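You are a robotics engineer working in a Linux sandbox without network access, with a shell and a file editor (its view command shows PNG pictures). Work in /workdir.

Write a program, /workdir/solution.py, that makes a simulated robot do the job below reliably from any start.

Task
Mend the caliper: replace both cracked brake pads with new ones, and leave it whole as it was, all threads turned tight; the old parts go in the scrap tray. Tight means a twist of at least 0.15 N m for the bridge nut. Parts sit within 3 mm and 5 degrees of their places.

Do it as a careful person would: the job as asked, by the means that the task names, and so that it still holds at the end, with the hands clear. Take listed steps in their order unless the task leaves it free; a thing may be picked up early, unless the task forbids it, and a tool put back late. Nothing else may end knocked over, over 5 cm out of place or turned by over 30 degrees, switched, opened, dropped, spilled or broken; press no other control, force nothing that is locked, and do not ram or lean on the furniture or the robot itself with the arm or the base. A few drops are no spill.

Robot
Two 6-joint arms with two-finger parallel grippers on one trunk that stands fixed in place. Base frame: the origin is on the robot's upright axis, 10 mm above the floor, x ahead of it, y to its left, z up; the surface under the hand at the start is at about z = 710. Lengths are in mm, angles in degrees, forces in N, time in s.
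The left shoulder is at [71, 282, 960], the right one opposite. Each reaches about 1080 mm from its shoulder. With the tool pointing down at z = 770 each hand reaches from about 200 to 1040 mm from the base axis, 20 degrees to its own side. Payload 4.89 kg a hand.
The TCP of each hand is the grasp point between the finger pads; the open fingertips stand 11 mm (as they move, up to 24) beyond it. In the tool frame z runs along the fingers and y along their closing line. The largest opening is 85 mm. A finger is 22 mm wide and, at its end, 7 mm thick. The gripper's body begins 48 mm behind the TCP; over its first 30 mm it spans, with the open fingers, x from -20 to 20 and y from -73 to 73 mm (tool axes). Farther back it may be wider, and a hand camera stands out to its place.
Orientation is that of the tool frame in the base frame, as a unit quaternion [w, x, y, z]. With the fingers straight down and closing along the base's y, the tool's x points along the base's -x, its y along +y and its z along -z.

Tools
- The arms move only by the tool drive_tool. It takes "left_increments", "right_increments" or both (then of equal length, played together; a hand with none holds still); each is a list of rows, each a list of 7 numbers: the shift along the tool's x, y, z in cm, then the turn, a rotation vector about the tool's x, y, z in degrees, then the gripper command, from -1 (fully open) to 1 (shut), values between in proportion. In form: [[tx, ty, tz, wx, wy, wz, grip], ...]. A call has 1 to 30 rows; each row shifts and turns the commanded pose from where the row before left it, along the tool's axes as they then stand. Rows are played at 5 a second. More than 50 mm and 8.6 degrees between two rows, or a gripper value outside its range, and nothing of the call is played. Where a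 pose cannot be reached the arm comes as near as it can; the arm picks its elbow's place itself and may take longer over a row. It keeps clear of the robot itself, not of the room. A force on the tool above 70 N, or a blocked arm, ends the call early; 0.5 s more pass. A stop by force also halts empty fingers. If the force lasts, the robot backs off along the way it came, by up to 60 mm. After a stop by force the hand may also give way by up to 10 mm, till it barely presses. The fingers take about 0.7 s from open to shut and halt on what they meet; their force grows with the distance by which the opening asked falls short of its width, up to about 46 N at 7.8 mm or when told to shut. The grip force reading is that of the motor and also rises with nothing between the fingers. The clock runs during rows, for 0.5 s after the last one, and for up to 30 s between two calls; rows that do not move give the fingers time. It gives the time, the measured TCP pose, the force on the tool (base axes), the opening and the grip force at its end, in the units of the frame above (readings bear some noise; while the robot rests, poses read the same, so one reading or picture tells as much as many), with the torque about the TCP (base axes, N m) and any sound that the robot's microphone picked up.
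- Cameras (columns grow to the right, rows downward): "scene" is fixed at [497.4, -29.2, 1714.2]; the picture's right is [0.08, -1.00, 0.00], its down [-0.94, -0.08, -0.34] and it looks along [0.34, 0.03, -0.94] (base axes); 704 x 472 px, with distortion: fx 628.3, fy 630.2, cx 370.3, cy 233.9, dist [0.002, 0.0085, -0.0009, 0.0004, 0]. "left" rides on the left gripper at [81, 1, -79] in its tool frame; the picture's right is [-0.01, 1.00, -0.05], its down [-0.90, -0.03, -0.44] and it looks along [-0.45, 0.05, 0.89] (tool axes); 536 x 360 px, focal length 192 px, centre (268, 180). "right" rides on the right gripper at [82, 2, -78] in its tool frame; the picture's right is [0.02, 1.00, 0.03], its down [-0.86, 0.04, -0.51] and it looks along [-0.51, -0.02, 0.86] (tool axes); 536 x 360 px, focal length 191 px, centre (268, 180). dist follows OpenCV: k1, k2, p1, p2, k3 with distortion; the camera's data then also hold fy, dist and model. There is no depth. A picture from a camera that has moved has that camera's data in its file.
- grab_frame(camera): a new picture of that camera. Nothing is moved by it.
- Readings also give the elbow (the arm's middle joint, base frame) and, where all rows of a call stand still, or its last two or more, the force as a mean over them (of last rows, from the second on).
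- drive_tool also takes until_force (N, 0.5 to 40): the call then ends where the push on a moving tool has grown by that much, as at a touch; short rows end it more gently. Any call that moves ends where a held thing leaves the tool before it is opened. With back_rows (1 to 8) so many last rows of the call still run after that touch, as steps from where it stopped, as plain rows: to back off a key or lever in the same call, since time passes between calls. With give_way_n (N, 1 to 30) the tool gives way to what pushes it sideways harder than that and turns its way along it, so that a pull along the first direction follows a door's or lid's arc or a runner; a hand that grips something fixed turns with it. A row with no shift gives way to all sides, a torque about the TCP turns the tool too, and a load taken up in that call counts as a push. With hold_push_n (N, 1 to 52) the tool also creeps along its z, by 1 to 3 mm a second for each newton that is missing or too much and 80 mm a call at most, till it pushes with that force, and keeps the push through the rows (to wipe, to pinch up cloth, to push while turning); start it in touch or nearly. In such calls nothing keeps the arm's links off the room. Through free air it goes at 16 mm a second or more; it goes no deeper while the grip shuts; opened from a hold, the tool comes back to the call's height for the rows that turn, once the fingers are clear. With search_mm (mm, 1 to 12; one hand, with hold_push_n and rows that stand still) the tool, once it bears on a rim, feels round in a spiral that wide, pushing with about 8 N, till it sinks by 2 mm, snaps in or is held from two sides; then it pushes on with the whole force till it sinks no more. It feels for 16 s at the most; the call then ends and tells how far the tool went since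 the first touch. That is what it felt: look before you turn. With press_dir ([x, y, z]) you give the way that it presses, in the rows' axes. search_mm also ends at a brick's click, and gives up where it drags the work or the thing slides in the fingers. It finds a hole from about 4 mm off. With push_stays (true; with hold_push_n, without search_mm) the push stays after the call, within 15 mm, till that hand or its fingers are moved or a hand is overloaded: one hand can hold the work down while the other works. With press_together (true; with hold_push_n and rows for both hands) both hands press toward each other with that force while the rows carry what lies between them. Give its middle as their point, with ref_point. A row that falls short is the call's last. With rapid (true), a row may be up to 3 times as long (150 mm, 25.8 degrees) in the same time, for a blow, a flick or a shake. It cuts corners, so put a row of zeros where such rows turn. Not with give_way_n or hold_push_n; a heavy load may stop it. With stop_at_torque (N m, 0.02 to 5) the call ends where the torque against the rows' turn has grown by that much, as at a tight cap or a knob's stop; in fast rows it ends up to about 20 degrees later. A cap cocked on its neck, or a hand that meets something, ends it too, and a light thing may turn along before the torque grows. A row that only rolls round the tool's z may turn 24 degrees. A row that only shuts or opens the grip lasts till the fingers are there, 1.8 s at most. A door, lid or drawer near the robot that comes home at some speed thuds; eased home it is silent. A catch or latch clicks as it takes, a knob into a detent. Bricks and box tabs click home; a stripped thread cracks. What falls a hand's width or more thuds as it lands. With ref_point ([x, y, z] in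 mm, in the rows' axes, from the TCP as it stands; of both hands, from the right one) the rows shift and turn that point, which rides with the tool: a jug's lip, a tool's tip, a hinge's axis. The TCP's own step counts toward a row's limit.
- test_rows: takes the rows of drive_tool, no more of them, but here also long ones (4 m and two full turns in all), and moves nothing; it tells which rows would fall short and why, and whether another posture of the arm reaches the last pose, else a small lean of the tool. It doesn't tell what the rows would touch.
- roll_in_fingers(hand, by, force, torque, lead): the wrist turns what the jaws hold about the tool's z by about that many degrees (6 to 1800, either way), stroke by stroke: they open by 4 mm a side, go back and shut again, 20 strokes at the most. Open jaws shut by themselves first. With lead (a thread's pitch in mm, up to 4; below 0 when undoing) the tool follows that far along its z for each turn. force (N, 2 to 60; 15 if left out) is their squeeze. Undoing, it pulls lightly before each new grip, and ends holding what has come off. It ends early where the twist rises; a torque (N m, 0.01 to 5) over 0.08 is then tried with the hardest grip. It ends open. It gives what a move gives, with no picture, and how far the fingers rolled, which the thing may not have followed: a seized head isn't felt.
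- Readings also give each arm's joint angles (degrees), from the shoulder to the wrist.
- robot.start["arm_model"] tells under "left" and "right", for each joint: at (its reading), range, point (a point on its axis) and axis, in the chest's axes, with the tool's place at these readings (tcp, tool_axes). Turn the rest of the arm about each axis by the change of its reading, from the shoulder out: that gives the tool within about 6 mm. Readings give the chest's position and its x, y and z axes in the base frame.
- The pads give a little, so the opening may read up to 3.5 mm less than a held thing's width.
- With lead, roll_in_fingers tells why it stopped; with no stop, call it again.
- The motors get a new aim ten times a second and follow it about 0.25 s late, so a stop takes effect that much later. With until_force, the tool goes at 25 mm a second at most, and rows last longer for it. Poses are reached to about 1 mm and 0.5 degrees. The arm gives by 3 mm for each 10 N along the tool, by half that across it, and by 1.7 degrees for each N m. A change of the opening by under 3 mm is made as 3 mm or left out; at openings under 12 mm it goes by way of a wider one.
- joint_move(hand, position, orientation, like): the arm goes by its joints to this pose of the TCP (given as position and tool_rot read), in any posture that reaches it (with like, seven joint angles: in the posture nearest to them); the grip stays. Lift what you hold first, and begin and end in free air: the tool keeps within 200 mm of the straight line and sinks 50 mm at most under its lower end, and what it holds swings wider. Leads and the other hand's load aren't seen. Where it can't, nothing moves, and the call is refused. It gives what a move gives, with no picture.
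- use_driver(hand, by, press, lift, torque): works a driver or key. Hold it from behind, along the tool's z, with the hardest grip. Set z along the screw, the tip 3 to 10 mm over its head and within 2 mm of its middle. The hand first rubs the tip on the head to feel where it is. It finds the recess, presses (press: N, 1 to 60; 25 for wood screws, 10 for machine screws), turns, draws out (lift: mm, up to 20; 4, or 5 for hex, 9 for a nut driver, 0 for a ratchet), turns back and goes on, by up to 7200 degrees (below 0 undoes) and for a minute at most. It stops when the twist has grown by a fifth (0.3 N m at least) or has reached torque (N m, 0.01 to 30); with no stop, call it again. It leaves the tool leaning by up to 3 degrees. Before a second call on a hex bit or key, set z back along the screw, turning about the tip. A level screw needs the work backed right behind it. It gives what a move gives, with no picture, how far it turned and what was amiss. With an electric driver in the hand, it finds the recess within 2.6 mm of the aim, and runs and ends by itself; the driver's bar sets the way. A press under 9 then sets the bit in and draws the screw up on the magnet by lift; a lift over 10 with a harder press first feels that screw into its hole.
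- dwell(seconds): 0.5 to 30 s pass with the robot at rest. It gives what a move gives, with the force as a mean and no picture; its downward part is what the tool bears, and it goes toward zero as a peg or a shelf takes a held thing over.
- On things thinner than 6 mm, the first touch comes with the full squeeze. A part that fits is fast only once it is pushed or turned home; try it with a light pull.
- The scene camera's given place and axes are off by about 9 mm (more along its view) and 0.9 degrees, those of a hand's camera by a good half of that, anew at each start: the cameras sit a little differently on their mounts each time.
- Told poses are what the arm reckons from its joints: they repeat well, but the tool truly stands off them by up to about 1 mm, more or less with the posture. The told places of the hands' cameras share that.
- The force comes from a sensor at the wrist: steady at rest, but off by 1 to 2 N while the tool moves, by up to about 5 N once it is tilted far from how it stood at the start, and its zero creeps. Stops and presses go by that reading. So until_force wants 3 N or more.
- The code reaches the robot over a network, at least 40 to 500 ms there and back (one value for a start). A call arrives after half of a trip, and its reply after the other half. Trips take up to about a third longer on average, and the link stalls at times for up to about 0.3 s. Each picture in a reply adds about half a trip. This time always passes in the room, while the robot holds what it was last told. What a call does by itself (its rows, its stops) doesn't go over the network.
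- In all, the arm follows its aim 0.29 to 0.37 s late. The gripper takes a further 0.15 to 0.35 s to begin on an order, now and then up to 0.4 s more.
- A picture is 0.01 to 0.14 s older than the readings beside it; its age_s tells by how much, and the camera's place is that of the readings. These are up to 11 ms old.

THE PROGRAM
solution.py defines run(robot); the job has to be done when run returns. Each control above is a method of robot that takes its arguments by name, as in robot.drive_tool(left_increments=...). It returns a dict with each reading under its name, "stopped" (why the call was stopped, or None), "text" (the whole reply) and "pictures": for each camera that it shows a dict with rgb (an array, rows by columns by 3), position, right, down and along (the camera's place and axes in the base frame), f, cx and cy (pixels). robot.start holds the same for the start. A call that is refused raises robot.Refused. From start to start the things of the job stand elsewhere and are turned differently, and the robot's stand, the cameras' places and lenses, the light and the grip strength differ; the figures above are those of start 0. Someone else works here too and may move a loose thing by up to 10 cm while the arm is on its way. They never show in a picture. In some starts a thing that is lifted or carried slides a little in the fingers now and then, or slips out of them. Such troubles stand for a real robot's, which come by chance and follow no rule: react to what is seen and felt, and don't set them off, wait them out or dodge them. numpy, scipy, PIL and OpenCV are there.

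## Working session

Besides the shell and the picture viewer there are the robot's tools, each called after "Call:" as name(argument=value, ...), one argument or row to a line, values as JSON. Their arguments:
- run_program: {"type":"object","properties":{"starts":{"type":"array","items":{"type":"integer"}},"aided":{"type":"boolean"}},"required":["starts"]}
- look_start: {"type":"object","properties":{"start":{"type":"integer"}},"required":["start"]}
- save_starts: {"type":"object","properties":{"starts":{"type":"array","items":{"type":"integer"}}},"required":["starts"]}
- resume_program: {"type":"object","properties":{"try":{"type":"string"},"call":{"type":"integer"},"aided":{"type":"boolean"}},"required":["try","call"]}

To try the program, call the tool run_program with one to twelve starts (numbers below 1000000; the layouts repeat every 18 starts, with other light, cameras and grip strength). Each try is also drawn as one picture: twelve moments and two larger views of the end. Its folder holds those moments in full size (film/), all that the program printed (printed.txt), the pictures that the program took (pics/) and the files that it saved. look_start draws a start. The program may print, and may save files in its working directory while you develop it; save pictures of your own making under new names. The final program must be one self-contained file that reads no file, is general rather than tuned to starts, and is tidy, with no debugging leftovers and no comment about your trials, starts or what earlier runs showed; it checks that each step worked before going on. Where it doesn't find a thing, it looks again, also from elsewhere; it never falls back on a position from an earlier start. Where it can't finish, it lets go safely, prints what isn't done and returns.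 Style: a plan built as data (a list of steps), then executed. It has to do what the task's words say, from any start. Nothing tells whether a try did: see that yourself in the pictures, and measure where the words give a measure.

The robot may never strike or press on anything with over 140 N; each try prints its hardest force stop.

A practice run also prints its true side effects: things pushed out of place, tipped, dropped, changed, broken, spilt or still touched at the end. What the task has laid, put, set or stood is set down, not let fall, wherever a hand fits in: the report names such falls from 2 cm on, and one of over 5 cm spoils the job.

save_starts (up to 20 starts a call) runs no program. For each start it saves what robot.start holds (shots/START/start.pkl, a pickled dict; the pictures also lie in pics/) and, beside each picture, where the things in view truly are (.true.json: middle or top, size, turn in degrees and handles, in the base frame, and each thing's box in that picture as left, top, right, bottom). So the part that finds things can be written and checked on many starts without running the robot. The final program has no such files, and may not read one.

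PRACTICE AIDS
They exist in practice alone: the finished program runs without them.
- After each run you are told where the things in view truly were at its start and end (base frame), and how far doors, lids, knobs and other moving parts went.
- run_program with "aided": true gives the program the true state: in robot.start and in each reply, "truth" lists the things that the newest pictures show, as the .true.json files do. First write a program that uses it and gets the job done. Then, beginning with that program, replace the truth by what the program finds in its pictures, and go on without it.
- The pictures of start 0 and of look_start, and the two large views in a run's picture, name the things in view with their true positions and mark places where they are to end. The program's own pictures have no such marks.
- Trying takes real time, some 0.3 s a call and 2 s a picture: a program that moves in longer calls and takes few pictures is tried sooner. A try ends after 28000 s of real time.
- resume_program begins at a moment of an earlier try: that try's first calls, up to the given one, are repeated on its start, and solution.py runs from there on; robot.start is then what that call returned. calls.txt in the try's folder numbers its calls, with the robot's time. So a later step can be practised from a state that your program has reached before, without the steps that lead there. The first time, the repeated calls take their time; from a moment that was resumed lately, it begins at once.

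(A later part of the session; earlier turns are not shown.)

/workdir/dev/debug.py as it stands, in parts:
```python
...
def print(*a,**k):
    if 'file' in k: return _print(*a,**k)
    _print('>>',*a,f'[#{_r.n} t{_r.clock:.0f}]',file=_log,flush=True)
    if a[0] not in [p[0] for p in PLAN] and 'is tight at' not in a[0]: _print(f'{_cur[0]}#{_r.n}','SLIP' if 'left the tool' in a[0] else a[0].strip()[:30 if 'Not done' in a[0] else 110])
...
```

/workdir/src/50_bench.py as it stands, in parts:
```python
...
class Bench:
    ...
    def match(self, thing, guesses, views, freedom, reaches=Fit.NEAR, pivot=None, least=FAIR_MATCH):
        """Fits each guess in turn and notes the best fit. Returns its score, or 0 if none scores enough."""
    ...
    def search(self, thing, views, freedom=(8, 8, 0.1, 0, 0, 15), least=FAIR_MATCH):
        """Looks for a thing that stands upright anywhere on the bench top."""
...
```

View /workdir/dev/b.png

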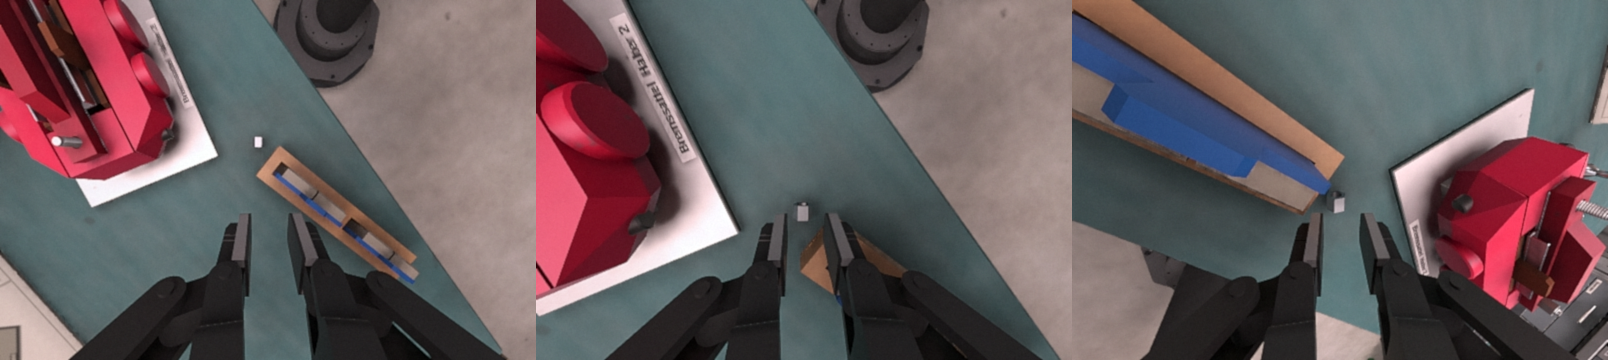

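```bash
cd /workdir && grep "track rack" runs/036_start116/log.txt | cut -c1-130 | head -12; grep -h "until_force" runs/036_start116/log.txt | grep stopped | cut -c1-130; cat > dev/t2.py <<'E'
import re,glob,ast,numpy as np
# force stops after which no load remains
for f in sorted(glob.glob('/workdir/runs/03[036]_*/log.txt')):
    L=[l for l in open(f) if re.match(r'  #\d+ t',l)]
    F=lambda l:np.array(ast.literal_eval(re.search(r' F (\[.*?\])',l).group(1)))
    for a,b,c in zip(L,L[1:],L[2:]):
        m=re.search(r' n(\d+) .*stopped in row (\d+).*force on the tool changed',b)
        if m and np.linalg.norm(F(b)-F(a))<1.6 and np.linalg.norm(F(c)-F(a))<1.6: print(f[14:-8],b[:125].replace('until_force','uf'),m.group(2),(F(c)-F(a)).round(1))
E
python dev/t2.py
```

```text
  m16 track rack v[113, 115, 117] ok [0.95] [ 0.6  0.5  0.2  0.   0.  -0. ] err [-0.4  0.3 -0.2] yaw 0.3 tilt 0.0/0 0.1s
  m23 track rack v[129, 131, 133] ok [0.92] [-3.1 -1.   0.1  0.   0.  -0.6] err [ 0.1  0.2 -0.1] yaw -0.3 tilt 0.0/0 0.1s
  m31 track rack v[147, 149, 151] ok [0.92] [-2.1 -0.2  0.1  0.   0.  -0.4] err [-0.4  0.2  0. ] yaw 0.3 tilt 0.0/0 0.1s
  m37 track rack v[158, 160, 162] ok [0.94] [ 0.2 -0.1  0.   0.   0.  -0. ] err [-0.5  0.1  0.1] yaw 0.3 tilt 0.0/0 0.1s
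  m44 track rack v[175, 177, 179] ok [0.94] [0.4 0.7 0.1 0.  0.  0.2] err [0.3 0.8 0.1] yaw 0.5 tilt 0.0/0 0.1s
  m50 track rack v[186, 188, 190] ok [0.91] [ 0.1 -0.1  0.1  0.   0.  -0. ] err [0.2 0.7 0.2] yaw 0.5 tilt 0.0/0 0.1s
  m56 track rack v[197, 199, 201] ok [0.94] [0.1 0.  0.  0.  0.  0. ] err [0.2 0.6 0.2] yaw 0.5 tilt 0.0/0 0.1s
  m62 track rack v[214, 216, 218] ok [0.92] [0.2 0.5 0.  0.  0.  0.2] err [-0.2  0.4  0.3] yaw -0.3 tilt 0.0/0 0.1s
  m68 track rack v[225, 227, 229] ok [0.94] [-0.   0.1 -0.   0.   0.   0. ] err [-0.2  0.4  0.3] yaw -0.3 tilt 0.0/0 0.1s
  m74 track rack v[236, 238, 240] ok [0.92] [ 0.  -0.1  0.   0.   0.   0. ] err [-0.3  0.4  0.3] yaw -0.3 tilt 0.0/0 0.1s
  m80 track rack v[247, 249, 251] ok [0.94] [ 0.1  0.1 -0.   0.   0.  -0. ] err [-0.2  0.3  0.3] yaw -0.3 tilt 0.0/0 0.1s
  m87 track rack v[258, 260, 262] ok [0.96] [-0.3 -0.1 -0.   0.   0.   0. ] err [-0.3  0.6  0.2] yaw -0.3 tilt 0.0/0 0.1s
  #19 t44 r n13 d[ 0. -0. 13.] wz0 g0 {'until_force': 4} p [688.5, 37.3, 835.9] F [0.5, 0.2, 0.6] Mz 0.03 w 0.0 43.2 stopped in ro
  #38 t93 l n13 d[ 0.  0. 13.] wz0 g0 {'until_force': 4} p [689.2, 37.6, 835.8] F [0.0, -0.5, 0.1] Mz 0.03 w 0.0 64.7 stopped in r
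  #123 t308 l n11 d[-5.6 -0.1 21.3] wz0 g22 {'until_force': 5} p [607.2, 198.9, 756.4] F [0.9, -0.7, -0.5] Mz -0.03 w 22.0 0.1 sto
  #140 t366 l n11 d[ 0.7  7.8 20.6] wz0 g22 {'until_force': 5} p [598.4, 199.0, 760.8] F [0.3, -0.6, -1.2] Mz 0.03 w 22.0 0.0 stop
  #169 t457 l n11 d[ 0.6  7.8 20.6] wz0 g22 {'until_force': 5} p [603.2, 204.4, 761.3] F [0.5, -0.6, 0.9] Mz 0.03 w 22.0 0.1 stopp
  #208 t598 l n11 d[ 0.8  7.7 20.6] wz0 g22 {'until_force': 5} p [602.6, 204.5, 761.3] F [1.2, -0.3, 0.4] Mz 0.0 w 22.0 0.1 stoppe
030_start36   #19 t44 r n13 d[ 0. -0. 13.] wz0 g0 {'uf': 4} p [822.1, 26.6, 827.6] F [-0.3, -0.2, 0.8] Mz 0.01 w 0.0 41.6 stoppe 13 [0.  0.4 0.7]
030_start36   #38 t93 l n13 d[ 0.  0. 13.] wz0 g0 {'uf': 4} p [823.6, 26.5, 827.0] F [-0.4, -0.2, 1.1] Mz 0.01 w 0.0 69.8 stoppe 12 [-0.4 -0.4  0.5]
030_start36   #93 t212 l n6 d[-0.  0. 11.] wz0 g0 {'uf': 4} p [760.9, 199.5, 737.1] F [0.4, 0.1, 0.7] Mz 0.01 w 11.9 79.6 stoppe 5 [-0.2  0.  -0.4]
030_start36   #151 t339 r n6 d[-0.1 -0.  11. ] wz0 g0 {'uf': 4} p [679.5, -39.8, 736.5] F [-0.5, 0.1, 1.0] Mz 0.01 w 11.9 79.6 s 5 [-0.1 -0.1  0.5]
030_start36   #171 t378 l n6 d[ 0. -0. 11.] wz0 g0 {'uf': 4} p [680.8, 99.3, 747.5] F [0.5, -0.6, -0.3] Mz 0.0 w 12.8 80.0 stopp 6 [0.4 0.3 1.1]
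030_start36   #188 t414 l n6 d[ 0.1  0.  11. ] wz0 g33 {'uf': 4} p [722.4, 315.9, 737.6] F [0.7, -0.3, 0.2] Mz -0.01 w 39.1 61.5 6 [ 0.1 -0.2  0.2]
030_start36   #233 t510 r n19 d[ -2.7 -25.2  27.4] wz0 g0 {'uf': 4} p [755.6, -238.7, 781.5] F [-2.1, 0.2, -1.3] Mz -0.21 w 4.9  19 [-0.3  0.2  0.3]
030_start36   #299 t647 l n19 d[ 0.2 -0.  36.5] wz0 g33 {'uf': 4} p [825.5, 0.8, 800.9] F [0.8, 0.0, -0.2] Mz 0.02 w 39.1 61.9 s 19 [ 0.7 -0.6  0.1]
030_start36   #332 t706 l n10 d[-0.1 -0.  18. ] wz0 g0 {'uf': 4} p [818.8, 89.5, 821.2] F [0.4, -0.2, 1.1] Mz 0.01 w 11.9 79.6 s 8 [-0.1  0.1  0.5]
030_start36   #392 t848 r n10 d[-0.3  0.  18. ] wz0 g0 {'uf': 4} p [828.4, -35.0, 828.3] F [-1.3, -0.3, 1.0] Mz 0.0 w 11.9 79.4  6 [ 0.3  0.  -0.3]
030_start36   #397 t854 r n10 d[-0.2  0.  18. ] wz0 g0 {'uf': 4} p [828.7, -35.6, 828.3] F [-1.3, -0.2, 1.4] Mz 0.02 w 11.9 79.4 5 [-0.2  1.   0.7]
030_start36   #402 t860 r n10 d[-0.3  0.  18. ] wz0 g0 {'uf': 4} p [827.5, -35.5, 822.2] F [-1.0, -0.3, 1.2] Mz 0.0 w 11.9 79.8  8 [0.3 0.6 0.2]
030_start38   #19 t48 r n13 d[ 0. -0. 13.] wz0 g0 {'uf': 4} p [805.1, -59.4, 830.0] F [0.0, -0.2, 0.7] Mz 0.01 w 0.0 65.4 stoppe 13 [0.3 0.  0. ]
030_start38   #38 t98 l n13 d[ 0. -0. 13.] wz0 g0 {'uf': 4} p [804.3, -60.1, 830.6] F [0.0, 0.0, 0.5] Mz -0.01 w 0.0 60.8 stoppe 13 [ 0.3 -0.2  0. ]
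030_start38   #99 t238 l n6 d[-0. -0. 11.] wz0 g0 {'uf': 4} p [721.2, 119.9, 737.8] F [-0.4, 0.2, 0.4] Mz -0.01 w 12.5 81.3 stop 6 [-0.1  0.2 -0.3]
030_start38   #163 t387 r n6 d[-0.1  0.  11. ] wz0 g0 {'uf': 4} p [761.1, -219.7, 737.1] F [0.3, 0.1, 0.9] Mz 0.0 w 12.5 81.3 st 5 [0.3 0.1 0.5]
030_start38   #199 t461 l n6 d[-0.  0. 11.] wz0 g34 {'uf': 4} p [900.4, 206.3, 736.7] F [0.0, 0.2, -0.5] Mz -0.01 w 40.3 47.7 st 6 [-0.1 -0.6 -0.2]
030_start38   #244 t566 r n22 d[ 0.4 28.3 31.6] wz0 g0 {'uf': 4} p [738.0, -412.9, 780.4] F [1.1, 0.8, 0.6] Mz -0.13 w 4.8 79.3  22 [ 0.3 -0.2  0.2]
030_start38   #271 t627 l n30 d[12.6  0.7 72.7] wz0 g0 {'uf': 4} p [829.8, -57.8, 808.8] F [-0.1, 0.3, -2.4] Mz 0.0 w 4.8 79.4 s 30 [ 0.   0.1 -0.3]
030_start38   #288 t664 l n30 d[ 0.7  0.  76.7] wz0 g0 {'uf': 4} p [779.8, -60.1, 806.7] F [-0.7, 0.4, -1.8] Mz -0.01 w 4.8 79.0 30 [0.  0.2 0.3]
030_start38   #330 t774 l n6 d[ 2.8 -0.1 10.6] wz0 g75 {'uf': 4} p [927.2, 240.0, 727.0] F [-0.4, 0.9, 0.8] Mz -0.05 w 80.8 46.3 6 [-0.4 -0.5 -0.3]
030_start38   #346 t810 l n19 d[-0.  -0.1 37.4] wz0 g34 {'uf': 4} p [804.8, -33.9, 804.1] F [-0.4, 0.3, 0.1] Mz -0.01 w 40.3 48. 19 [0.  0.1 0.9]
030_start38   #381 t880 r n10 d[-0.2 -0.  19. ] wz0 g0 {'uf': 4} p [805.3, 5.7, 823.8] F [-0.1, 0.1, 0.7] Mz 0.01 w 12.5 81.9 st 9 [-0.6  0.   0. ]
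030_start38   #444 t1030 r n10 d[-0.2  0.  19. ] wz0 g0 {'uf': 4} p [805.6, -125.5, 823.1] F [0.5, 0.3, 0.3] Mz -0.01 w 12.5 81. 9 [-0.1  0.2  0.1]
030_start41   #19 t47 r n13 d[ 0.  0. 13.] wz0 g0 {'uf': 4} p [813.3, -172.3, 834.4] F [-0.5, -0.6, 1.4] Mz 0.03 w 0.0 53.7 stop 11 [-0.1 -0.4  0.6]
030_start41   #96 t234 r n6 d[-0.2 -0.  11. ] wz0 g0 {'uf': 4} p [801.0, -0.4, 741.1] F [0.6, -0.7, 1.7] Mz 0.0 w 12.2 66.9 stop 6 [ 0.4 -0.1  0.8]
030_start41   #159 t375 r n6 d[-0.2 -0.  11. ] wz0 g0 {'uf': 4} p [821.1, -340.0, 740.7] F [-0.2, -0.4, 1.3] Mz 0.03 w 12.2 66.7 6 [0.1 0.5 0.2]
030_start41   #194 t447 r n26 d[ 0.3 -0.4 50.9] wz0 g34 {'uf': 4} p [876.8, -466.1, 741.7] F [0.6, -0.3, 0.9] Mz 0.03 w 40.2 38. 26 [ 0.3  0.  -0.3]
030_start41   #212 t489 r n22 d[ -0.1 -29.5  32.4] wz0 g0 {'uf': 4} p [697.6, -451.9, 785.9] F [-1.2, -0.4, 0.5] Mz -0.07 w 4.9  22 [ 0.8  1.3 -0.3]
030_start41   #267 t606 r n14 d[ 2.   0.2 26.4] wz0 g0 {'uf': 4} p [839.0, -179.8, 825.1] F [-0.6, 1.5, -1.2] Mz 0.01 w 4.9 64.3 6 [ 0.8 -1.1  0.6]
030_start41   #292 t655 r n30 d[ 6.3  0.4 76.2] wz0 g0 {'uf': 4} p [838.1, -179.6, 851.3] F [-0.6, -0.9, -1.1] Mz 0.02 w 4.9 64. 15 [ 0.2 -0.4 -0.3]
030_start41   #310 t696 r n30 d[-18.    0.4  73.9] wz0 g0 {'uf': 4} p [838.7, -175.4, 851.6] F [-0.9, -0.3, -1.9] Mz 0.06 w 4.9  17 [-0.3  0.2  0. ]
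030_start41   #343 t782 l n6 d[ 0. -0. 11.] wz0 g0 {'uf': 4} p [760.0, 240.7, 793.7] F [-0.5, 0.7, -0.9] Mz 0.02 w 4.9 64.6 stop 6 [ 0.  -0.3 -0.3]
030_start41   #362 t830 r n30 d[25.3  0.3 72.2] wz0 g0 {'uf': 4} p [789.2, -166.0, 813.1] F [-0.3, -0.9, -1.6] Mz 0.04 w 4.9 64. 30 [ 0.2 -0.4  0. ]
030_start41   #379 t868 r n19 d[-0.  -0.2 37.3] wz0 g34 {'uf': 4} p [817.2, -146.4, 808.7] F [-0.1, -1.3, 1.7] Mz 0.03 w 40.2 38 19 [ 0.4 -0.7  0.2]
030_start41   #411 t929 r n10 d[-0.3 -0.  18.5] wz0 g0 {'uf': 4} p [821.1, -108.1, 828.2] F [0.8, -0.1, 1.4] Mz 0.04 w 12.2 66.7 9 [0.1 0.3 0.2]
030_start41   #474 t1078 r n10 d[-0.3  0.  18.5] wz0 g0 {'uf': 4} p [807.6, -238.2, 835.3] F [-0.1, -1.4, 0.8] Mz 0.01 w 12.2 66 6 [-0.9 -0.1 -0.9]
030_start41   #479 t1085 r n10 d[-0.2  0.  18.5] wz0 g0 {'uf': 4} p [807.1, -238.2, 829.3] F [-0.4, -1.3, 1.1] Mz 0.03 w 12.2 66 8 [-0.8  0.1 -0.4]
030_start43   #34 t85 l n13 d[ 0.  0. 13.] wz0 g0 {'uf': 4} p [830.5, 147.3, 847.1] F [-0.4, 0.5, 1.2] Mz 0.01 w 0.0 26.8 stoppe 13 [-0.2 -0.2  0.1]
030_start43   #95 t225 l n6 d[-0.1 -0.  11. ] wz0 g0 {'uf': 4} p [800.3, 319.8, 752.9] F [-0.2, 0.3, 1.2] Mz -0.01 w 12.4 33.7 s 5 [-0.2  0.   0.5]
030_start43   #158 t364 l n6 d[-0.1 -0.  11. ] wz0 g0 {'uf': 4} p [780.4, -19.8, 754.8] F [-0.5, -0.2, 0.8] Mz 0.01 w 12.4 33.7  5 [-0.8 -0.4  0.3]
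030_start43   #179 t402 l n6 d[ 0.  0. 11.] wz0 g0 {'uf': 4} p [680.2, 119.1, 765.0] F [-0.2, -0.1, 0.6] Mz -0.02 w 13.6 33.9 st 5 [0.3 0.3 1. ]
030_start43   #195 t436 l n6 d[-0.  0. 11.] wz0 g35 {'uf': 4} p [880.4, 426.6, 753.6] F [-0.5, 0.3, 1.3] Mz -0.01 w 40.9 25.5 st 6 [0.  0.9 0.7]
030_start43   #264 t583 l n30 d[ 8.2 -1.  63.2] wz0 g0 {'uf': 4} p [858.1, 155.2, 870.3] F [-0.3, 0.8, -2.5] Mz -0.02 w 4.7 31.7 10 [0.5 1.5 0. ]
030_start43   #310 t680 l n19 d[ 0.2  0.2 37.5] wz0 g35 {'uf': 4} p [831.8, 119.6, 820.9] F [-0.3, 0.1, 0.9] Mz 0.01 w 40.9 25.9 19 [-0.2 -0.4  0.8]
030_start43   #343 t743 l n10 d[-0.2 -0.  18.8] wz0 g0 {'uf': 4} p [832.9, 212.4, 841.3] F [0.2, 0.8, 0.5] Mz -0.01 w 12.4 33.7  9 [-0.6  0.2  0.3]
030_start43   #406 t895 l n10 d[-0.3 -0.  18.8] wz0 g0 {'uf': 4} p [832.4, 80.3, 841.6] F [0.0, 0.0, 0.7] Mz -0.01 w 12.4 33.5 s 8 [0.1 0.3 0.5]
030_start45   #19 t50 r n13 d[ 0.  0. 13.] wz0 g0 {'uf': 4} p [800.0, 68.6, 835.3] F [0.5, 0.2, 0.2] Mz 0.01 w 0.0 42.4 stopped  13 [ 0.1 -0.1  0.2]
030_start45   #38 t103 l n13 d[ 0. -0. 13.] wz0 g0 {'uf': 4} p [799.1, 69.9, 835.1] F [0.0, 0.0, 1.1] Mz 0.04 w 0.0 42.7 stopped 13 [ 0.   0.  -0.2]
030_start45   #105 t262 l n6 d[-0. -0. 11.] wz0 g0 {'uf': 4} p [741.1, 240.5, 739.5] F [0.1, -0.2, 0.3] Mz 0.03 w 12.8 52.7 stop 6 [ 0.1  0.3 -0.3]
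030_start45   #175 t427 r n6 d[-0.1  0.  11. ] wz0 g0 {'uf': 4} p [760.6, -119.5, 738.4] F [0.6, 0.3, 0.8] Mz 0.02 w 12.8 53.1 s 6 [0.1 0.3 0. ]
030_start45   #195 t469 l n6 d[ 0.  0. 11.] wz0 g0 {'uf': 4} p [659.7, 60.8, 754.4] F [0.1, 0.3, -0.4] Mz 0.01 w 13.6 52.5 stopp 6 [-0.3  0.3  0.9]
030_start45   #212 t504 l n6 d[ 0.  0. 11.] wz0 g35 {'uf': 4} p [663.8, 273.8, 738.2] F [0.1, 0.3, 0.9] Mz -0.01 w 41.6 31.0 sto 6 [-0.3  0.1  0.5]
030_start45   #256 t602 l n21 d[-0.8 27.8 30.9] wz0 g0 {'uf': 4} p [773.8, -297.5, 789.3] F [0.0, 2.1, -4.5] Mz 0.0 w 4.8 50.9 s 21 [0.2 0.4 0. ]
030_start45   #281 t659 l n30 d[ 0.5  0.5 75.2] wz0 g0 {'uf': 4} p [824.7, 72.8, 812.7] F [0.0, -0.1, -2.4] Mz 0.02 w 4.8 50.9 s 30 [ 0.1  0.2 -0.5]
030_start45   #299 t699 l n30 d[ 7.3 -0.6 74.9] wz0 g0 {'uf': 4} p [773.5, 73.3, 860.3] F [-0.3, 0.6, -3.5] Mz 0.01 w 4.8 51.0 s 14 [-0.1  0.2 -0.1]
030_start45   #304 t709 l n30 d[ 7.  -0.5 74.9] wz0 g0 {'uf': 4} p [772.7, 72.8, 860.6] F [0.0, 0.3, -3.7] Mz 0.0 w 4.8 50.3 sto 13 [-0.1 -0.3  0. ]
030_start45   #317 t735 l n30 d[ 7.2 -1.3 74.8] wz0 g0 {'uf': 4} p [772.7, 72.2, 861.5] F [-0.1, 0.2, -3.1] Mz 0.01 w 4.8 50.8 s 13 [-0.3 -0.4  0.3]
030_start45   #322 t746 l n30 d[ 7.  -0.7 74.9] wz0 g0 {'uf': 4} p [773.4, 72.7, 833.9] F [-0.2, 0.5, -3.3] Mz 0.02 w 4.8 50.9 s 24 [-0.2  0.5  0.1]
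030_start45   #335 t775 l n16 d[ 3.3 -0.2 31. ] wz0 g0 {'uf': 4} p [772.6, 73.1, 835.2] F [0.3, -0.6, -3.8] Mz 0.02 w 4.8 50.9 s 7 [ 0.9 -1.3  0.1]
030_start45   #338 t779 l n12 d[ 2.4 -0.2 22.5] wz0 g0 {'uf': 4} p [772.2, 72.6, 833.1] F [0.2, 0.0, -3.0] Mz 0.02 w 4.8 50.3 st 4 [ 0.  -0.1 -0.5]
030_start45   #357 t820 l n30 d[ 7.9 -0.7 74.8] wz0 g0 {'uf': 4} p [772.9, 73.6, 841.0] F [0.2, -0.7, -3.7] Mz -0.01 w 4.8 50.5  22 [ 0.2 -0.5 -0.4]
030_start45   #376 t858 l n10 d[ 1.4 -0.2 18.7] wz0 g0 {'uf': 4} p [773.2, 71.0, 821.5] F [0.1, 0.1, -2.6] Mz -0.02 w 4.8 50.6 s 10 [-0.1  0.4  0. ]
030_start45   #392 t892 l n19 d[-0.2  0.2 38. ] wz0 g35 {'uf': 4} p [803.0, 42.6, 806.7] F [0.1, 0.0, 0.5] Mz 0.01 w 41.6 31.3 s 19 [-0.1 -0.4  1.1]
030_start45   #425 t956 l n10 d[-0.1  0.  19. ] wz0 g0 {'uf': 4} p [790.5, 136.4, 829.8] F [0.0, 0.3, 0.4] Mz 0.01 w 12.8 52.6 s 8 [ 0.1  0.3 -0.1]
030_start45   #492 t1128 r n10 d[-0.1 -0.  19. ] wz0 g0 {'uf': 4} p [808.4, 2.2, 829.8] F [0.1, 0.4, 0.7] Mz 0.0 w 12.8 52.1 sto 8 [0.4 0.  0.3]
030_start46   #34 t85 l n13 d[ 0.  0. 13.] wz0 g0 {'uf': 4} p [784.2, 177.5, 844.3] F [0.0, 0.2, 1.0] Mz 0.01 w 0.0 73.3 stopped 12 [-0.1  0.1  0.2]
030_start46   #89 t214 l n6 d[-0.1  0.  11. ] wz0 g0 {'uf': 4} p [640.6, 278.8, 752.6] F [0.7, 0.1, 0.2] Mz -0.01 w 12.4 91.3 st 6 [-0.1  0.  -0.1]
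030_start46   #146 t339 l n6 d[-0.1 -0.  11. ] wz0 g0 {'uf': 4} p [700.6, 19.6, 751.1] F [0.7, 0.2, 1.7] Mz 0.01 w 12.4 90.7 sto 6 [-0.2  0.3  0.9]
030_start46   #181 t406 l n6 d[ 0.1  0.  11. ] wz0 g34 {'uf': 4} p [756.2, 478.8, 751.3] F [0.8, 0.1, 1.7] Mz 0.03 w 40.0 68.5 s 6 [ 0.7 -0.1  0.5]
030_start46   #199 t446 l n18 d[ 4.2 23.  25.4] wz0 g0 {'uf': 4} p [794.7, -223.8, 796.5] F [1.8, -0.3, 0.9] Mz -0.19 w 4.8 88.8 18 [0.  0.5 1.4]
030_start46   #224 t500 l n6 d[ 0.1  0.  11. ] wz0 g0 {'uf': 4} p [620.5, 199.5, 803.2] F [0.7, 0.2, -1.1] Mz 0.01 w 4.8 89.1 st 6 [-0.3  0.  -0.1]
030_start46   #243 t544 r n18 d[ -0.1 -23.3  25.5] wz0 g0 {'uf': 4} p [801.7, -145.9, 794.8] F [0.4, 1.6, -1.6] Mz 0.03 w 4.8 89 18 [0.2 0.1 0.1]
030_start46   #290 t642 l n26 d[ 0.9  0.1 51. ] wz0 g0 {'uf': 4} p [759.7, 180.2, 835.9] F [0.3, -1.4, -1.1] Mz 0.02 w 4.8 88.9  17 [-0.1  0.  -0.1]
030_start46   #301 t661 l n15 d[ 3.  0. 29.] wz0 g0 {'uf': 4} p [758.9, 174.4, 846.9] F [0.6, 0.5, -1.2] Mz 0.03 w 4.8 89.0 stop 3 [-0.8 -0.3  0.1]
030_start46   #325 t702 l n30 d[ 7.7  0.  75.2] wz0 g0 {'uf': 4} p [757.7, 173.9, 848.0] F [1.1, 0.2, -1.1] Mz 0.02 w 4.8 88.9 s 20 [-0.1 -0.7  0.6]
030_start46   #330 t713 l n30 d[ 7.6 -0.2 75.2] wz0 g0 {'uf': 4} p [759.3, 174.1, 849.1] F [0.3, 0.8, -0.9] Mz 0.0 w 4.8 88.9 st 20 [-0.8  0.7  0.4]
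030_start46   #341 t732 l n17 d[ 3.4  0.  33.5] wz0 g0 {'uf': 4} p [758.8, 174.2, 847.9] F [0.6, 0.7, -0.2] Mz 0.03 w 4.8 88.4 s 4 [1.1 0.8 0.3]
030_start46   #344 t735 l n16 d[ 3.   0.  29.9] wz0 g0 {'uf': 4} p [758.9, 174.3, 847.2] F [1.0, 0.2, -1.4] Mz 0.02 w 4.8 89.0 s 3 [-0.1 -0.6 -0.9]
030_start46   #352 t748 l n23 d[ 4.6  0.  45.6] wz0 g0 {'uf': 4} p [758.6, 175.1, 863.1] F [-0.2, -1.2, -0.6] Mz 0.05 w 4.8 89.2 3 [-0.2  0.1 -0.7]
030_start46   #363 t769 l n30 d[ 7.6 -0.  75.2] wz0 g0 {'uf': 4} p [758.2, 174.2, 848.6] F [0.0, 1.0, -1.0] Mz 0.01 w 4.8 88.8 s 20 [-0.2 -0.1 -0.4]
030_start46   #373 t793 l n30 d[ 6.2  0.2 75.4] wz0 g0 {'uf': 4} p [758.7, 174.5, 849.9] F [0.3, 0.9, -0.7] Mz 0.02 w 4.8 88.9 s 21 [0.1 0.7 0.3]
030_start46   #378 t803 l n30 d[ 6.2  0.1 75.2] wz0 g0 {'uf': 4} p [758.9, 175.7, 866.9] F [0.6, 0.4, -0.8] Mz 0.0 w 4.8 89.5 st 15 [ 0.  -0.1 -0.5]
030_start46   #383 t814 l n30 d[ 6.2  0.1 75.3] wz0 g0 {'uf': 4} p [757.8, 175.4, 844.3] F [-0.2, -0.3, -0.8] Mz -0.01 w 4.8 89. 24 [-0.7 -0.4 -1. ]
030_start46   #409 t882 l n19 d[ 0.2  0.1 36.9] wz0 g34 {'uf': 4} p [780.8, 150.9, 817.9] F [0.5, 0.2, 1.3] Mz 0.01 w 40.0 67.7  19 [ 0.7 -0.1  0.7]
030_start46   #442 t943 l n10 d[-0.2 -0.  18.9] wz0 g0 {'uf': 4} p [791.8, 241.1, 837.5] F [0.2, 0.2, 1.5] Mz 0.02 w 12.4 91.8 s 9 [ 0.2 -0.2  0.1]
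030_start46   #501 t1082 l n10 d[-0.2 -0.  18.9] wz0 g0 {'uf': 4} p [776.8, 112.9, 836.9] F [0.3, 0.3, 1.7] Mz 0.02 w 12.4 91.3  9 [ 0.  -0.1  0.1]
< truncated lines 106-209 >
...0.01 w 13.3 97.9 stop 5 [0.1 0.3 0.4]
036_start114   #202 t428 l n6 d[-0.  0. 11.] wz0 g34 {'uf': 4} p [568.2, 55.5, 748.8] F [-0.4, 0.4, 0.3] Mz 0.03 w 40.3 57.8 stop 6 [-0.3 -0.1  0.1]
036_start114   #245 t518 l n22 d[-0.3 28.2 31.4] wz0 g0 {'uf': 4} p [672.3, -173.5, 793.7] F [1.5, 0.3, -1.2] Mz -0.1 w 4.9 95.6  22 [ 0.9 -0.4  0.7]
036_start114   #270 t572 l n30 d[ 0.2  0.1 63. ] wz0 g0 {'uf': 4} p [694.0, 204.2, 818.1] F [0.2, 0.4, -3.1] Mz 0.0 w 4.9 95.7 st 30 [ 0.   0.  -0.2]
036_start114   #306 t670 l n6 d[ 0.  -0.1 11. ] wz0 g0 {'uf': 4} p [507.2, 597.6, 746.9] F [-0.1, 0.3, -2.5] Mz 0.0 w 76.8 93.2 s 6 [0.2 0.  0.4]
036_start114   #329 t738 l n6 d[ 0.  0. 11.] wz0 g0 {'uf': 4} p [489.7, 596.6, 746.5] F [0.1, 0.9, -2.4] Mz 0.0 w 76.8 94.4 stopp 6 [-0.1  0.5 -0.6]
036_start114   #351 t801 l n6 d[ 0.1  0.  11. ] wz0 g0 {'uf': 4} p [488.9, 597.4, 745.7] F [-0.1, 0.4, -2.4] Mz 0.0 w 76.8 93.9 s 6 [-0.1 -0.3  0. ]
036_start114   #373 t862 l n6 d[ 0. -0. 11.] wz0 g0 {'uf': 4} p [488.8, 595.8, 745.6] F [-0.5, 1.2, -2.3] Mz 0.02 w 76.8 94.3 sto 5 [-0.2  0.7  0.2]
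036_start114   #405 t955 l n6 d[-0.1 -0.1 11. ] wz0 g0 {'uf': 4} p [487.1, 596.8, 746.0] F [-0.5, 0.7, -2.1] Mz 0.02 w 76.8 93.4  5 [-0.5  0.1 -0.1]
036_start114   #428 t1018 l n6 d[-0.1  0.  11. ] wz0 g0 {'uf': 4} p [487.4, 596.9, 745.3] F [-0.4, 0.7, -2.3] Mz 0.0 w 76.8 94.7  5 [ 0.1  0.2 -0.7]
036_start114   #451 t1080 l n6 d[-0.2 -0.1 11. ] wz0 g0 {'uf': 4} p [486.5, 596.8, 745.9] F [0.2, 0.3, -2.1] Mz 0.01 w 76.8 93.6  6 [0.7 0.3 0.3]
036_start114   #474 t1142 l n6 d[-0.2 -0.2 11. ] wz0 g0 {'uf': 4} p [486.4, 596.5, 746.0] F [-0.2, 0.4, -2.0] Mz 0.02 w 76.8 93.9 6 [-0.2 -0.2 -0.6]
036_start114   #507 t1243 l n6 d[ 0. -0. 11.] wz0 g0 {'uf': 4} p [488.1, 595.7, 745.5] F [-0.2, 0.1, -2.0] Mz -0.01 w 76.8 93.2 s 6 [ 0.3 -0.2  1.1]
036_start114   #529 t1305 l n6 d[ 0.  0. 11.] wz0 g0 {'uf': 4} p [488.4, 595.4, 746.1] F [-1.0, -0.1, -2.3] Mz 0.02 w 76.8 94.2 s 6 [-0.5  0.   0.3]
036_start114   #551 t1366 l n6 d[ 0.  0. 11.] wz0 g0 {'uf': 4} p [488.1, 595.7, 745.5] F [-0.5, 0.1, -2.0] Mz 0.02 w 76.8 93.5 st 6 [ 0.1 -0.3 -0.1]
036_start114   #573 t1427 l n6 d[-0. -0. 11.] wz0 g0 {'uf': 4} p [487.9, 594.9, 745.5] F [-0.2, 0.2, -1.4] Mz 0.03 w 76.8 94.2 st 5 [0.4 0.4 0.8]
036_start114   #605 t1520 l n6 d[-0.2 -0.1 11. ] wz0 g0 {'uf': 4} p [487.0, 596.1, 745.7] F [-0.6, -0.1, -2.8] Mz 0.03 w 76.8 93. 6 [ 0.   0.  -0.8]
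036_start114   #628 t1582 l n6 d[-0.2 -0.2 11. ] wz0 g0 {'uf': 4} p [486.2, 595.9, 745.8] F [-0.6, 0.3, -1.6] Mz 0.03 w 76.8 94.0 5 [0.2 0.4 0.4]
036_start114   #651 t1644 l n6 d[-0.1 -0.1 11. ] wz0 g0 {'uf': 4} p [486.3, 595.1, 745.8] F [-0.2, 0.2, -2.5] Mz 0.02 w 76.8 93.6 6 [0.5 0.2 0.2]
036_start114   #674 t1705 l n6 d[-0.2 -0.1 11. ] wz0 g0 {'uf': 4} p [486.6, 595.0, 746.4] F [-0.7, 0.3, -2.3] Mz 0.01 w 76.8 93.7 6 [-0.4  0.4 -0.1]
036_start114   #707 t1810 l n6 d[ 0.  0. 11.] wz0 g0 {'uf': 4} p [508.7, 595.1, 745.8] F [-0.9, 1.2, -2.5] Mz 0.03 w 76.8 94.0 st 6 [ 0.6  1.  -0.4]
036_start114   #729 t1871 l n6 d[ 0.1  0.  11. ] wz0 g0 {'uf': 4} p [507.0, 595.2, 745.7] F [-0.7, 0.3, -2.2] Mz 0.02 w 76.8 94.2 6 [-0.2  0.2  0.4]
036_start114   #751 t1933 l n6 d[ 0.1 -0.  11. ] wz0 g0 {'uf': 4} p [507.5, 595.1, 746.1] F [-0.3, -0.1, -2.0] Mz 0.0 w 76.8 94.5 6 [ 0.6 -0.2  0.2]
036_start114   #773 t1993 l n6 d[ 0.2 -0.  11. ] wz0 g0 {'uf': 4} p [507.6, 593.3, 745.9] F [-0.8, 0.1, -2.4] Mz 0.01 w 76.8 94.8 6 [-0.5 -0.2  0. ]
036_start114   #805 t2084 l n6 d[-0.3 -0.1 11. ] wz0 g0 {'uf': 4} p [505.8, 594.3, 746.2] F [-0.4, 0.1, -2.2] Mz 0.04 w 76.8 94.7 6 [-0.2 -0.1  0.1]
036_start114   #828 t2146 l n6 d[-0.3 -0.1 11. ] wz0 g0 {'uf': 4} p [506.6, 593.5, 745.6] F [-0.7, -0.1, -1.6] Mz 0.04 w 76.8 93. 5 [-0.4 -0.7  0. ]
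036_start114   #851 t2208 l n6 d[ 0.1 -0.1 11. ] wz0 g0 {'uf': 4} p [506.3, 594.6, 746.3] F [-0.9, -0.2, -2.5] Mz 0.04 w 76.8 94. 6 [-0.7  0.2 -0.2]
036_start114   #874 t2269 l n6 d[-0.2 -0.1 11. ] wz0 g0 {'uf': 4} p [505.8, 594.0, 746.1] F [-0.3, -0.2, -2.2] Mz 0.04 w 76.8 94. 5 [ 0.4 -0.1  0.3]
036_start115   #34 t89 l n13 d[ 0.  0. 13.] wz0 g0 {'uf': 4} p [831.8, 146.5, 846.6] F [-0.4, 0.2, 0.8] Mz 0.0 w 0.0 76.7 stopped 13 [0.3 0.  0. ]
036_start115   #95 t234 l n6 d[-0.  0. 11.] wz0 g0 {'uf': 4} p [800.7, 320.2, 751.1] F [0.1, 0.3, 0.9] Mz -0.01 w 12.4 96.3 stopp 6 [-0.3  0.1  0.8]
036_start115   #194 t477 l n6 d[-0.1  0.  11. ] wz0 g35 {'uf': 4} p [880.6, 427.2, 752.7] F [0.0, -0.1, 0.3] Mz -0.02 w 40.7 57.4 6 [-0.1  0.   0.2]
036_start115   #304 t763 l n30 d[-0.2 -0.  77. ] wz0 g0 {'uf': 4} p [857.6, 146.1, 823.4] F [-0.1, 0.2, -0.9] Mz -0.02 w 4.8 94.2 30 [-0.5 -0.1  0.5]
036_start116   #19 t44 r n13 d[ 0. -0. 13.] wz0 g0 {'uf': 4} p [688.5, 37.3, 835.9] F [0.5, 0.2, 0.6] Mz 0.03 w 0.0 43.2 stopped  13 [-0.4  0.   0.8]
036_start116   #38 t93 l n13 d[ 0.  0. 13.] wz0 g0 {'uf': 4} p [689.2, 37.6, 835.8] F [0.0, -0.5, 0.1] Mz 0.03 w 0.0 64.7 stopped 13 [-1.   0.1  0.3]
036_start116   #123 t308 l n11 d[-5.6 -0.1 21.3] wz0 g22 {'uf': 5} p [607.2, 198.9, 756.4] F [0.9, -0.7, -0.5] Mz -0.03 w 22.0 0. 6 [-0.3  0.1  0.1]
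036_start116   #140 t366 l n11 d[ 0.7  7.8 20.6] wz0 g22 {'uf': 5} p [598.4, 199.0, 760.8] F [0.3, -0.6, -1.2] Mz 0.03 w 22.0 0.0 4 [ 0.  -0.4 -0.7]
036_start116   #208 t598 l n11 d[ 0.8  7.7 20.6] wz0 g22 {'uf': 5} p [602.6, 204.5, 761.3] F [1.2, -0.3, 0.4] Mz 0.0 w 22.0 0.1 s 3 [ 0.4 -0.6  0.3]
036_start117   #19 t48 r n13 d[ 0. -0. 13.] wz0 g0 {'uf': 4} p [800.4, 68.9, 835.3] F [-0.6, 0.5, 1.1] Mz 0.0 w 0.0 51.4 stopped  13 [ 0.1 -0.5  0.2]
036_start117   #38 t101 l n13 d[ 0.  0. 13.] wz0 g0 {'uf': 4} p [799.3, 69.4, 835.1] F [-0.3, 0.6, 0.7] Mz 0.02 w 0.0 51.2 stoppe 12 [0.4 0.1 0.4]
036_start117   #105 t262 l n6 d[-0.  0. 11.] wz0 g0 {'uf': 4} p [740.9, 239.8, 739.2] F [-1.3, 0.7, -0.5] Mz 0.01 w 12.7 63.7 sto 6 [-0.9  0.4  0.8]
036_start117   #175 t425 l n6 d[ 0.1 -0.  11. ] wz0 g0 {'uf': 4} p [740.4, -120.3, 739.2] F [-0.3, 0.6, -0.5] Mz 0.02 w 12.7 63.6 6 [ 0.3  0.8 -0.3]
036_start117   #210 t494 l n6 d[-0. -0. 11.] wz0 g35 {'uf': 4} p [664.7, 272.8, 738.6] F [-0.2, -0.1, -0.4] Mz 0.01 w 41.6 37.7 s 6 [-0.2  0.  -0.4]
036_start117   #227 t532 l n6 d[-0.   7.4  8.2] wz0 g0 {'uf': 4} p [758.3, -222.3, 785.6] F [-1.3, 0.2, -3.6] Mz 0.06 w 4.8 61.8  6 [-0.5 -0.3  0.6]
036_start117   #273 t660 l n30 d[-0.4  0.1 78.2] wz0 g0 {'uf': 4} p [825.0, 73.5, 811.8] F [-0.1, 0.1, -2.4] Mz 0.0 w 4.8 61.6 st 30 [ 0.2 -0.5  0.3]
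036_start117   #291 t702 l n30 d[-0.1 -0.1 75.2] wz0 g0 {'uf': 4} p [773.4, 66.1, 811.5] F [0.0, 0.3, -2.6] Mz 0.0 w 4.8 61.7 sto 30 [ 0.2  0.9 -0.2]
036_start117   #307 t737 l n20 d[-0.2  0.1 38. ] wz0 g35 {'uf': 4} p [803.2, 42.2, 807.2] F [0.0, 0.9, 0.3] Mz -0.01 w 41.6 37.4  20 [-0.2 -0.8  0.7]
036_start117   #341 t803 l n10 d[-0.3 -0.  19.4] wz0 g0 {'uf': 4} p [790.3, 136.5, 830.1] F [-0.2, 0.5, 0.0] Mz 0.01 w 12.7 63.1  8 [0.6 0.5 0.5]
036_start118   #89 t210 l n6 d[-0.1  0.  11. ] wz0 g0 {'uf': 4} p [641.5, 279.8, 752.5] F [0.6, 0.1, 0.1] Mz 0.01 w 12.3 52.8 sto 6 [0.  0.3 0. ]
036_start118   #146 t335 l n6 d[-0.1 -0.  11. ] wz0 g0 {'uf': 4} p [700.4, 20.2, 751.6] F [1.3, 0.0, 0.9] Mz 0.02 w 12.3 52.7 sto 6 [0.3 0.4 0.3]
036_start118   #199 t452 l n6 d[-0.3  0.1 11. ] wz0 g74 {'uf': 4} p [763.7, 496.5, 741.1] F [-0.4, -0.8, 0.7] Mz 0.02 w 79.6 31.3 6 [0.1 0.3 0.7]
036_start118   #237 t552 r n22 d[-5.5 28.6 31.3] wz0 g0 {'uf': 4} p [799.0, -222.7, 797.2] F [0.2, -0.7, -2.2] Mz -0.03 w 4.8 50. 22 [ 0.4  0.4 -0.1]
036_start118   #281 t670 l n6 d[-0.1 -0.  11. ] wz0 g0 {'uf': 4} p [700.1, -20.4, 804.6] F [0.4, 0.2, -2.4] Mz 0.02 w 4.8 50.1 st 5 [ 0.3 -0.3 -0.3]
036_start118   #300 t716 r n22 d[ -5.2 -28.7  30.9] wz0 g0 {'uf': 4} p [802.4, -148.3, 796.7] F [0.3, -1.7, -0.5] Mz 0.0 w 4.8 50 22 [-0.7  0.6  0.6]
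036_start118   #345 t815 l n30 d[-0.  -0.1 75.7] wz0 g0 {'uf': 4} p [759.1, 181.3, 821.7] F [0.1, -0.8, -2.0] Mz 0.01 w 4.8 49.7  30 [-1.4 -0.1 -0.5]
036_start118   #361 t853 l n19 d[ 0.2  0.  37. ] wz0 g34 {'uf': 4} p [786.9, 203.0, 818.1] F [0.2, -0.6, 0.5] Mz 0.02 w 40.0 31.3 19 [-0.3 -0.4  0.3]
036_start118   #394 t918 l n10 d[-0.2 -0.  18.7] wz0 g0 {'uf': 4} p [791.6, 241.3, 837.0] F [1.1, -0.7, -0.5] Mz 0.0 w 12.3 52.4  10 [ 0.1 -0.4 -0.2]
036_start118   #452 t1060 l n10 d[-0.3 -0.  18.7] wz0 g0 {'uf': 4} p [776.6, 112.8, 837.6] F [1.5, -0.6, 0.9] Mz 0.0 w 12.3 52.5  9 [ 0.6 -0.1  0.7]
036_start119   #19 t51 r n13 d[ 0.  0. 13.] wz0 g0 {'uf': 4} p [801.6, 23.4, 843.3] F [-0.6, -0.6, 0.5] Mz 0.01 w 0.0 58.8 stoppe 13 [-0.2 -0.2  0.1]
036_start119   #38 t107 l n13 d[ 0.  0. 13.] wz0 g0 {'uf': 4} p [800.2, 23.3, 843.3] F [0.1, -0.3, 1.3] Mz 0.0 w 0.0 62.2 stopped 13 [0.2 0.  0. ]
036_start119   #99 t261 l n6 d[-0.1 -0.  11. ] wz0 g0 {'uf': 4} p [741.2, 180.0, 752.4] F [0.0, -0.6, 0.6] Mz 0.0 w 12.0 72.7 sto 5 [ 0.2 -0.7 -0.4]
036_start119   #163 t424 r n6 d[-0.1 -0.  11. ] wz0 g0 {'uf': 4} p [780.5, -139.7, 752.3] F [0.4, -0.7, 1.3] Mz -0.01 w 12.0 72.6 6 [0.5 0.3 0. ]
036_start119   #186 t469 r n6 d[ 0.  -0.1 11. ] wz0 g0 {'uf': 4} p [679.8, -59.7, 764.0] F [0.5, -1.4, -1.0] Mz -0.01 w 13.1 72.8 5 [ 0.2 -0.6  0.4]
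036_start119   #203 t514 l n6 d[ 0.  0. 11.] wz0 g34 {'uf': 4} p [782.1, 245.1, 751.6] F [0.7, -0.6, 0.4] Mz 0.02 w 39.5 42.6 sto 6 [ 1.  -0.1  0.4]
036_start119   #221 t563 r n21 d[  0.  -27.9  30.9] wz0 g0 {'uf': 4} p [766.1, -269.0, 795.0] F [-0.6, -1.8, -1.2] Mz -0.08 w 4.8 21 [ 0.8 -0.5  0. ]
036_start119   #313 t802 l n30 d[-0.4  0.4 72.3] wz0 g0 {'uf': 4} p [777.1, 19.2, 821.2] F [-0.7, -1.0, 0.2] Mz 0.0 w 4.8 69.8 st 30 [-0.1  0.   0.7]
036_start119   #393 t1020 l n10 d[-0.2  0.  19.8] wz0 g0 {'uf': 4} p [788.7, 85.7, 837.9] F [-0.7, -0.3, 0.6] Mz 0.0 w 12.0 72.9  9 [-0.2  0.8  0. ]
036_start119   #457 t1186 r n10 d[-0.2  0.  19.5] wz0 g0 {'uf': 4} p [814.1, -40.0, 837.8] F [0.2, -1.0, 1.2] Mz 0.0 w 12.0 72.4  8 [-0.1 -0.2  0.6]
036_start120   #19 t43 r n13 d[ 0. -0. 13.] wz0 g0 {'uf': 4} p [773.2, -11.6, 835.1] F [0.0, -0.3, 0.9] Mz 0.02 w 0.0 51.4 stoppe 11 [ 0.1 -0.2  0.3]
036_start120   #38 t91 l n13 d[ 0. -0. 13.] wz0 g0 {'uf': 4} p [774.2, -10.0, 834.6] F [0.4, -0.1, 0.9] Mz 0.02 w 0.0 51.8 stoppe 12 [0.4 0.2 0.1]
036_start120   #93 t214 l n6 d[-0.1 -0.  11. ] wz0 g0 {'uf': 4} p [719.6, 160.4, 737.2] F [0.2, 0.0, 0.6] Mz 0.01 w 13.1 65.1 sto 6 [-0.3  0.1  0.1]
036_start120   #151 t341 r n6 d[-0.1  0.  11. ] wz0 g0 {'uf': 4} p [640.3, -120.3, 737.3] F [0.5, 0.0, 0.9] Mz 0.02 w 13.1 64.4 s 5 [-0.2 -0.5  0.6]
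036_start120   #261 t588 l n30 d[ 0.9  0.3 65.9] wz0 g0 {'uf': 4} p [799.5, -7.8, 811.1] F [-0.6, 0.0, -1.3] Mz 0.03 w 4.9 62.5 s 30 [0.  0.3 0.3]
036_start120   #278 t623 l n30 d[ 0.5  0.1 76.6] wz0 g0 {'uf': 4} p [748.2, -14.0, 811.5] F [-0.8, -0.7, -1.1] Mz 0.01 w 5.2 63.1 30 [-0.6 -0.2  0. ]
036_start120   #295 t656 l n20 d[ 0.1  0.1 38.6] wz0 g36 {'uf': 4} p [778.2, -37.7, 806.8] F [-0.6, -0.6, 0.9] Mz 0.0 w 42.5 38.7 20 [-0.1 -0.5  0.9]
036_start120   #328 t714 l n10 d[-0.2 -0.  19.7] wz0 g0 {'uf': 4} p [764.1, 57.3, 829.0] F [-0.7, -0.3, 1.2] Mz 0.01 w 13.1 64.6  9 [-0.8  0.   0.8]
036_start120   #388 t853 r n10 d[-0.2  0.  19.7] wz0 g0 {'uf': 4} p [785.0, -78.9, 829.3] F [0.1, -0.2, 0.5] Mz 0.0 w 13.1 64.9 s 9 [ 0.  -0.1  0.3]
036_start121   #38 t93 l n13 d[ 0. -0. 13.] wz0 g0 {'uf': 4} p [714.7, 146.8, 835.7] F [0.2, -0.3, 1.4] Mz 0.03 w 0.0 35.8 stoppe 10 [-0.3  0.4  0.2]
036_start121   #93 t210 l n6 d[-0.1 -0.  11. ] wz0 g0 {'uf': 4} p [660.4, 320.2, 738.2] F [0.4, -1.2, 0.9] Mz 0.01 w 13.2 43.9 st 6 [ 0.   0.  -0.2]
036_start121   #198 t460 r n13 d[-0.   0.  24.1] wz0 g36 {'uf': 4} p [726.9, -15.2, 737.6] F [0.1, 0.7, -0.4] Mz 0.0 w 42.4 25.5  12 [ 0.2 -0.3  0.2]
036_start121   #247 t608 l n22 d[  0.2 -32.4  29.1] wz0 g0 {'uf': 4} p [686.1, -145.7, 784.5] F [1.5, -1.5, -3.9] Mz -0.13 w 51.3 7 [-0.7  0.3 -0.4]
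036_start122   #19 t46 r n13 d[ 0. -0. 13.] wz0 g0 {'uf': 4} p [695.6, 159.4, 838.0] F [-0.2, -0.1, 0.3] Mz 0.03 w 0.0 41.2 stopp 13 [ 0.8 -0.4 -0.7]
036_start122   #38 t98 l n13 d[ 0. -0. 13.] wz0 g0 {'uf': 4} p [695.2, 160.4, 837.7] F [-0.2, 0.0, 0.2] Mz 0.04 w 0.0 41.0 stoppe 13 [ 0.1 -0.5 -0.1]
036_start122   #99 t236 l n6 d[-0.1 -0.  11. ] wz0 g0 {'uf': 4} p [680.3, 339.9, 744.6] F [-0.1, -0.3, 0.6] Mz 0.01 w 12.5 51.0 s 6 [-0.3 -0.1  0.6]
036_start122   #201 t468 l n6 d[-0. -0. 11.] wz0 g34 {'uf': 4} p [583.7, 406.2, 744.6] F [0.1, 0.3, 0.7] Mz -0.01 w 40.0 29.9 sto 6 [-0.1  0.2  0.7]
036_start122   #219 t506 l n6 d[-0.   7.4  8.2] wz0 g0 {'uf': 4} p [669.3, -116.4, 789.6] F [-0.3, -1.0, -0.7] Mz 0.06 w 4.8 48.8 6 [-0.2  0.3 -0.3]
036_start122   #265 t623 l n18 d[ -0.2 -23.1  25.5] wz0 g0 {'uf': 4} p [669.0, -208.8, 789.3] F [-0.6, -0.5, 0.1] Mz 0.08 w 4.8 4 18 [ 0.  -0.4  0.1]
036_start122   #292 t687 l n30 d[-0.3  0.1 75.8] wz0 g0 {'uf': 4} p [720.3, 156.2, 824.4] F [-0.2, 0.0, -1.6] Mz 0.0 w 4.8 48.9 s 30 [ 0.  -0.2 -0.1]
036_start122   #328 t771 l n30 d[-0.9  0.3 72.9] wz0 g0 {'uf': 4} p [670.8, 163.4, 822.5] F [0.0, -0.5, -1.7] Mz 0.01 w 4.8 49.0  30 [ 0.3 -0.3  0.5]
036_start122   #365 t880 l n19 d[-0.1  0.1 37. ] wz0 g34 {'uf': 4} p [693.0, 133.5, 810.9] F [-0.3, -0.2, 0.8] Mz 0.0 w 40.0 29.7 19 [0.  0.1 0.2]
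036_start122   #382 t912 l n19 d[ 0.3 -0.2 36.1] wz0 g0 {'uf': 4} p [695.2, 158.9, 827.0] F [-0.2, 0.5, -0.3] Mz 0.05 w 13.1 51.3 18 [0.2 1.3 0.3]
036_start122   #398 t941 l n11 d[-0.2 -0.  20. ] wz0 g0 {'uf': 4} p [703.0, 224.5, 831.4] F [-0.1, 0.3, 0.1] Mz 0.04 w 12.5 50.4  10 [ 0.2 -0.2 -0.4]
036_start122   #460 t1095 l n11 d[-0.3 -0.  20. ] wz0 g0 {'uf': 4} p [688.2, 95.6, 831.6] F [-0.5, 0.0, 0.5] Mz 0.01 w 12.5 50.6  9 [-0.4 -0.1  0.2]
036_start123   #34 t82 l n13 d[ 0.  0. 13.] wz0 g0 {'uf': 4} p [847.8, 187.0, 835.4] F [-0.1, -1.0, 0.7] Mz 0.01 w 0.0 74.1 stopp 12 [-0.6  0.5  0.8]
036_start123   #89 t206 l n6 d[-0.1 -0.  11. ] wz0 g0 {'uf': 4} p [780.7, 340.0, 745.9] F [0.4, -0.4, 0.6] Mz -0.01 w 12.0 94.4 s 6 [ 0.8 -0.5  0.2]
036_start123   #187 t443 l n6 d[ 0.  0. 11.] wz0 g0 {'uf': 4} p [699.9, 200.8, 757.3] F [0.2, 0.3, 0.5] Mz -0.05 w 12.7 94.7 stop 5 [-0.2  0.2  1.1]
036_start123   #204 t478 l n6 d[ 0.  0. 11.] wz0 g33 {'uf': 4} p [846.1, 394.9, 745.3] F [0.3, 0.6, -0.4] Mz -0.02 w 39.2 55.8 st 6 [-0.4  0.4  0.1]
036_start123   #246 t566 l n23 d[ 0.3 30.7 33.5] wz0 g0 {'uf': 4} p [828.2, -134.6, 789.0] F [0.7, -0.6, -2.8] Mz -0.08 w 4.8 92. 23 [ 0.4  0.4 -0.5]
036_start123   #291 t683 l n6 d[ 7.6 -0.1  7.9] wz0 g0 {'uf': 4} p [703.6, 334.4, 786.2] F [-1.1, 1.0, -4.1] Mz -0.17 w 25.2 95.1 6 [-0.2  0.5 -0.5]
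036_start123   #326 t761 l n30 d[-0.   0.5 74.4] wz0 g0 {'uf': 4} p [824.4, 180.1, 813.1] F [0.4, 0.2, -2.7] Mz -0.03 w 4.8 92.2  30 [ 0.1  0.1 -0.1]
036_start123   #377 t860 l n10 d[-0.3 -0.  18.9] wz0 g0 {'uf': 4} p [835.0, 248.4, 829.7] F [0.0, -0.7, 0.1] Mz -0.02 w 12.0 94.8 9 [-0.4 -0.6  0.6]
036_start123   #436 t997 l n10 d[-0.3  0.  18.9] wz0 g0 {'uf': 4} p [863.3, 125.0, 829.9] F [0.4, -0.3, 0.4] Mz -0.01 w 12.0 95.1 9 [-0.1 -0.2  0.4]
```

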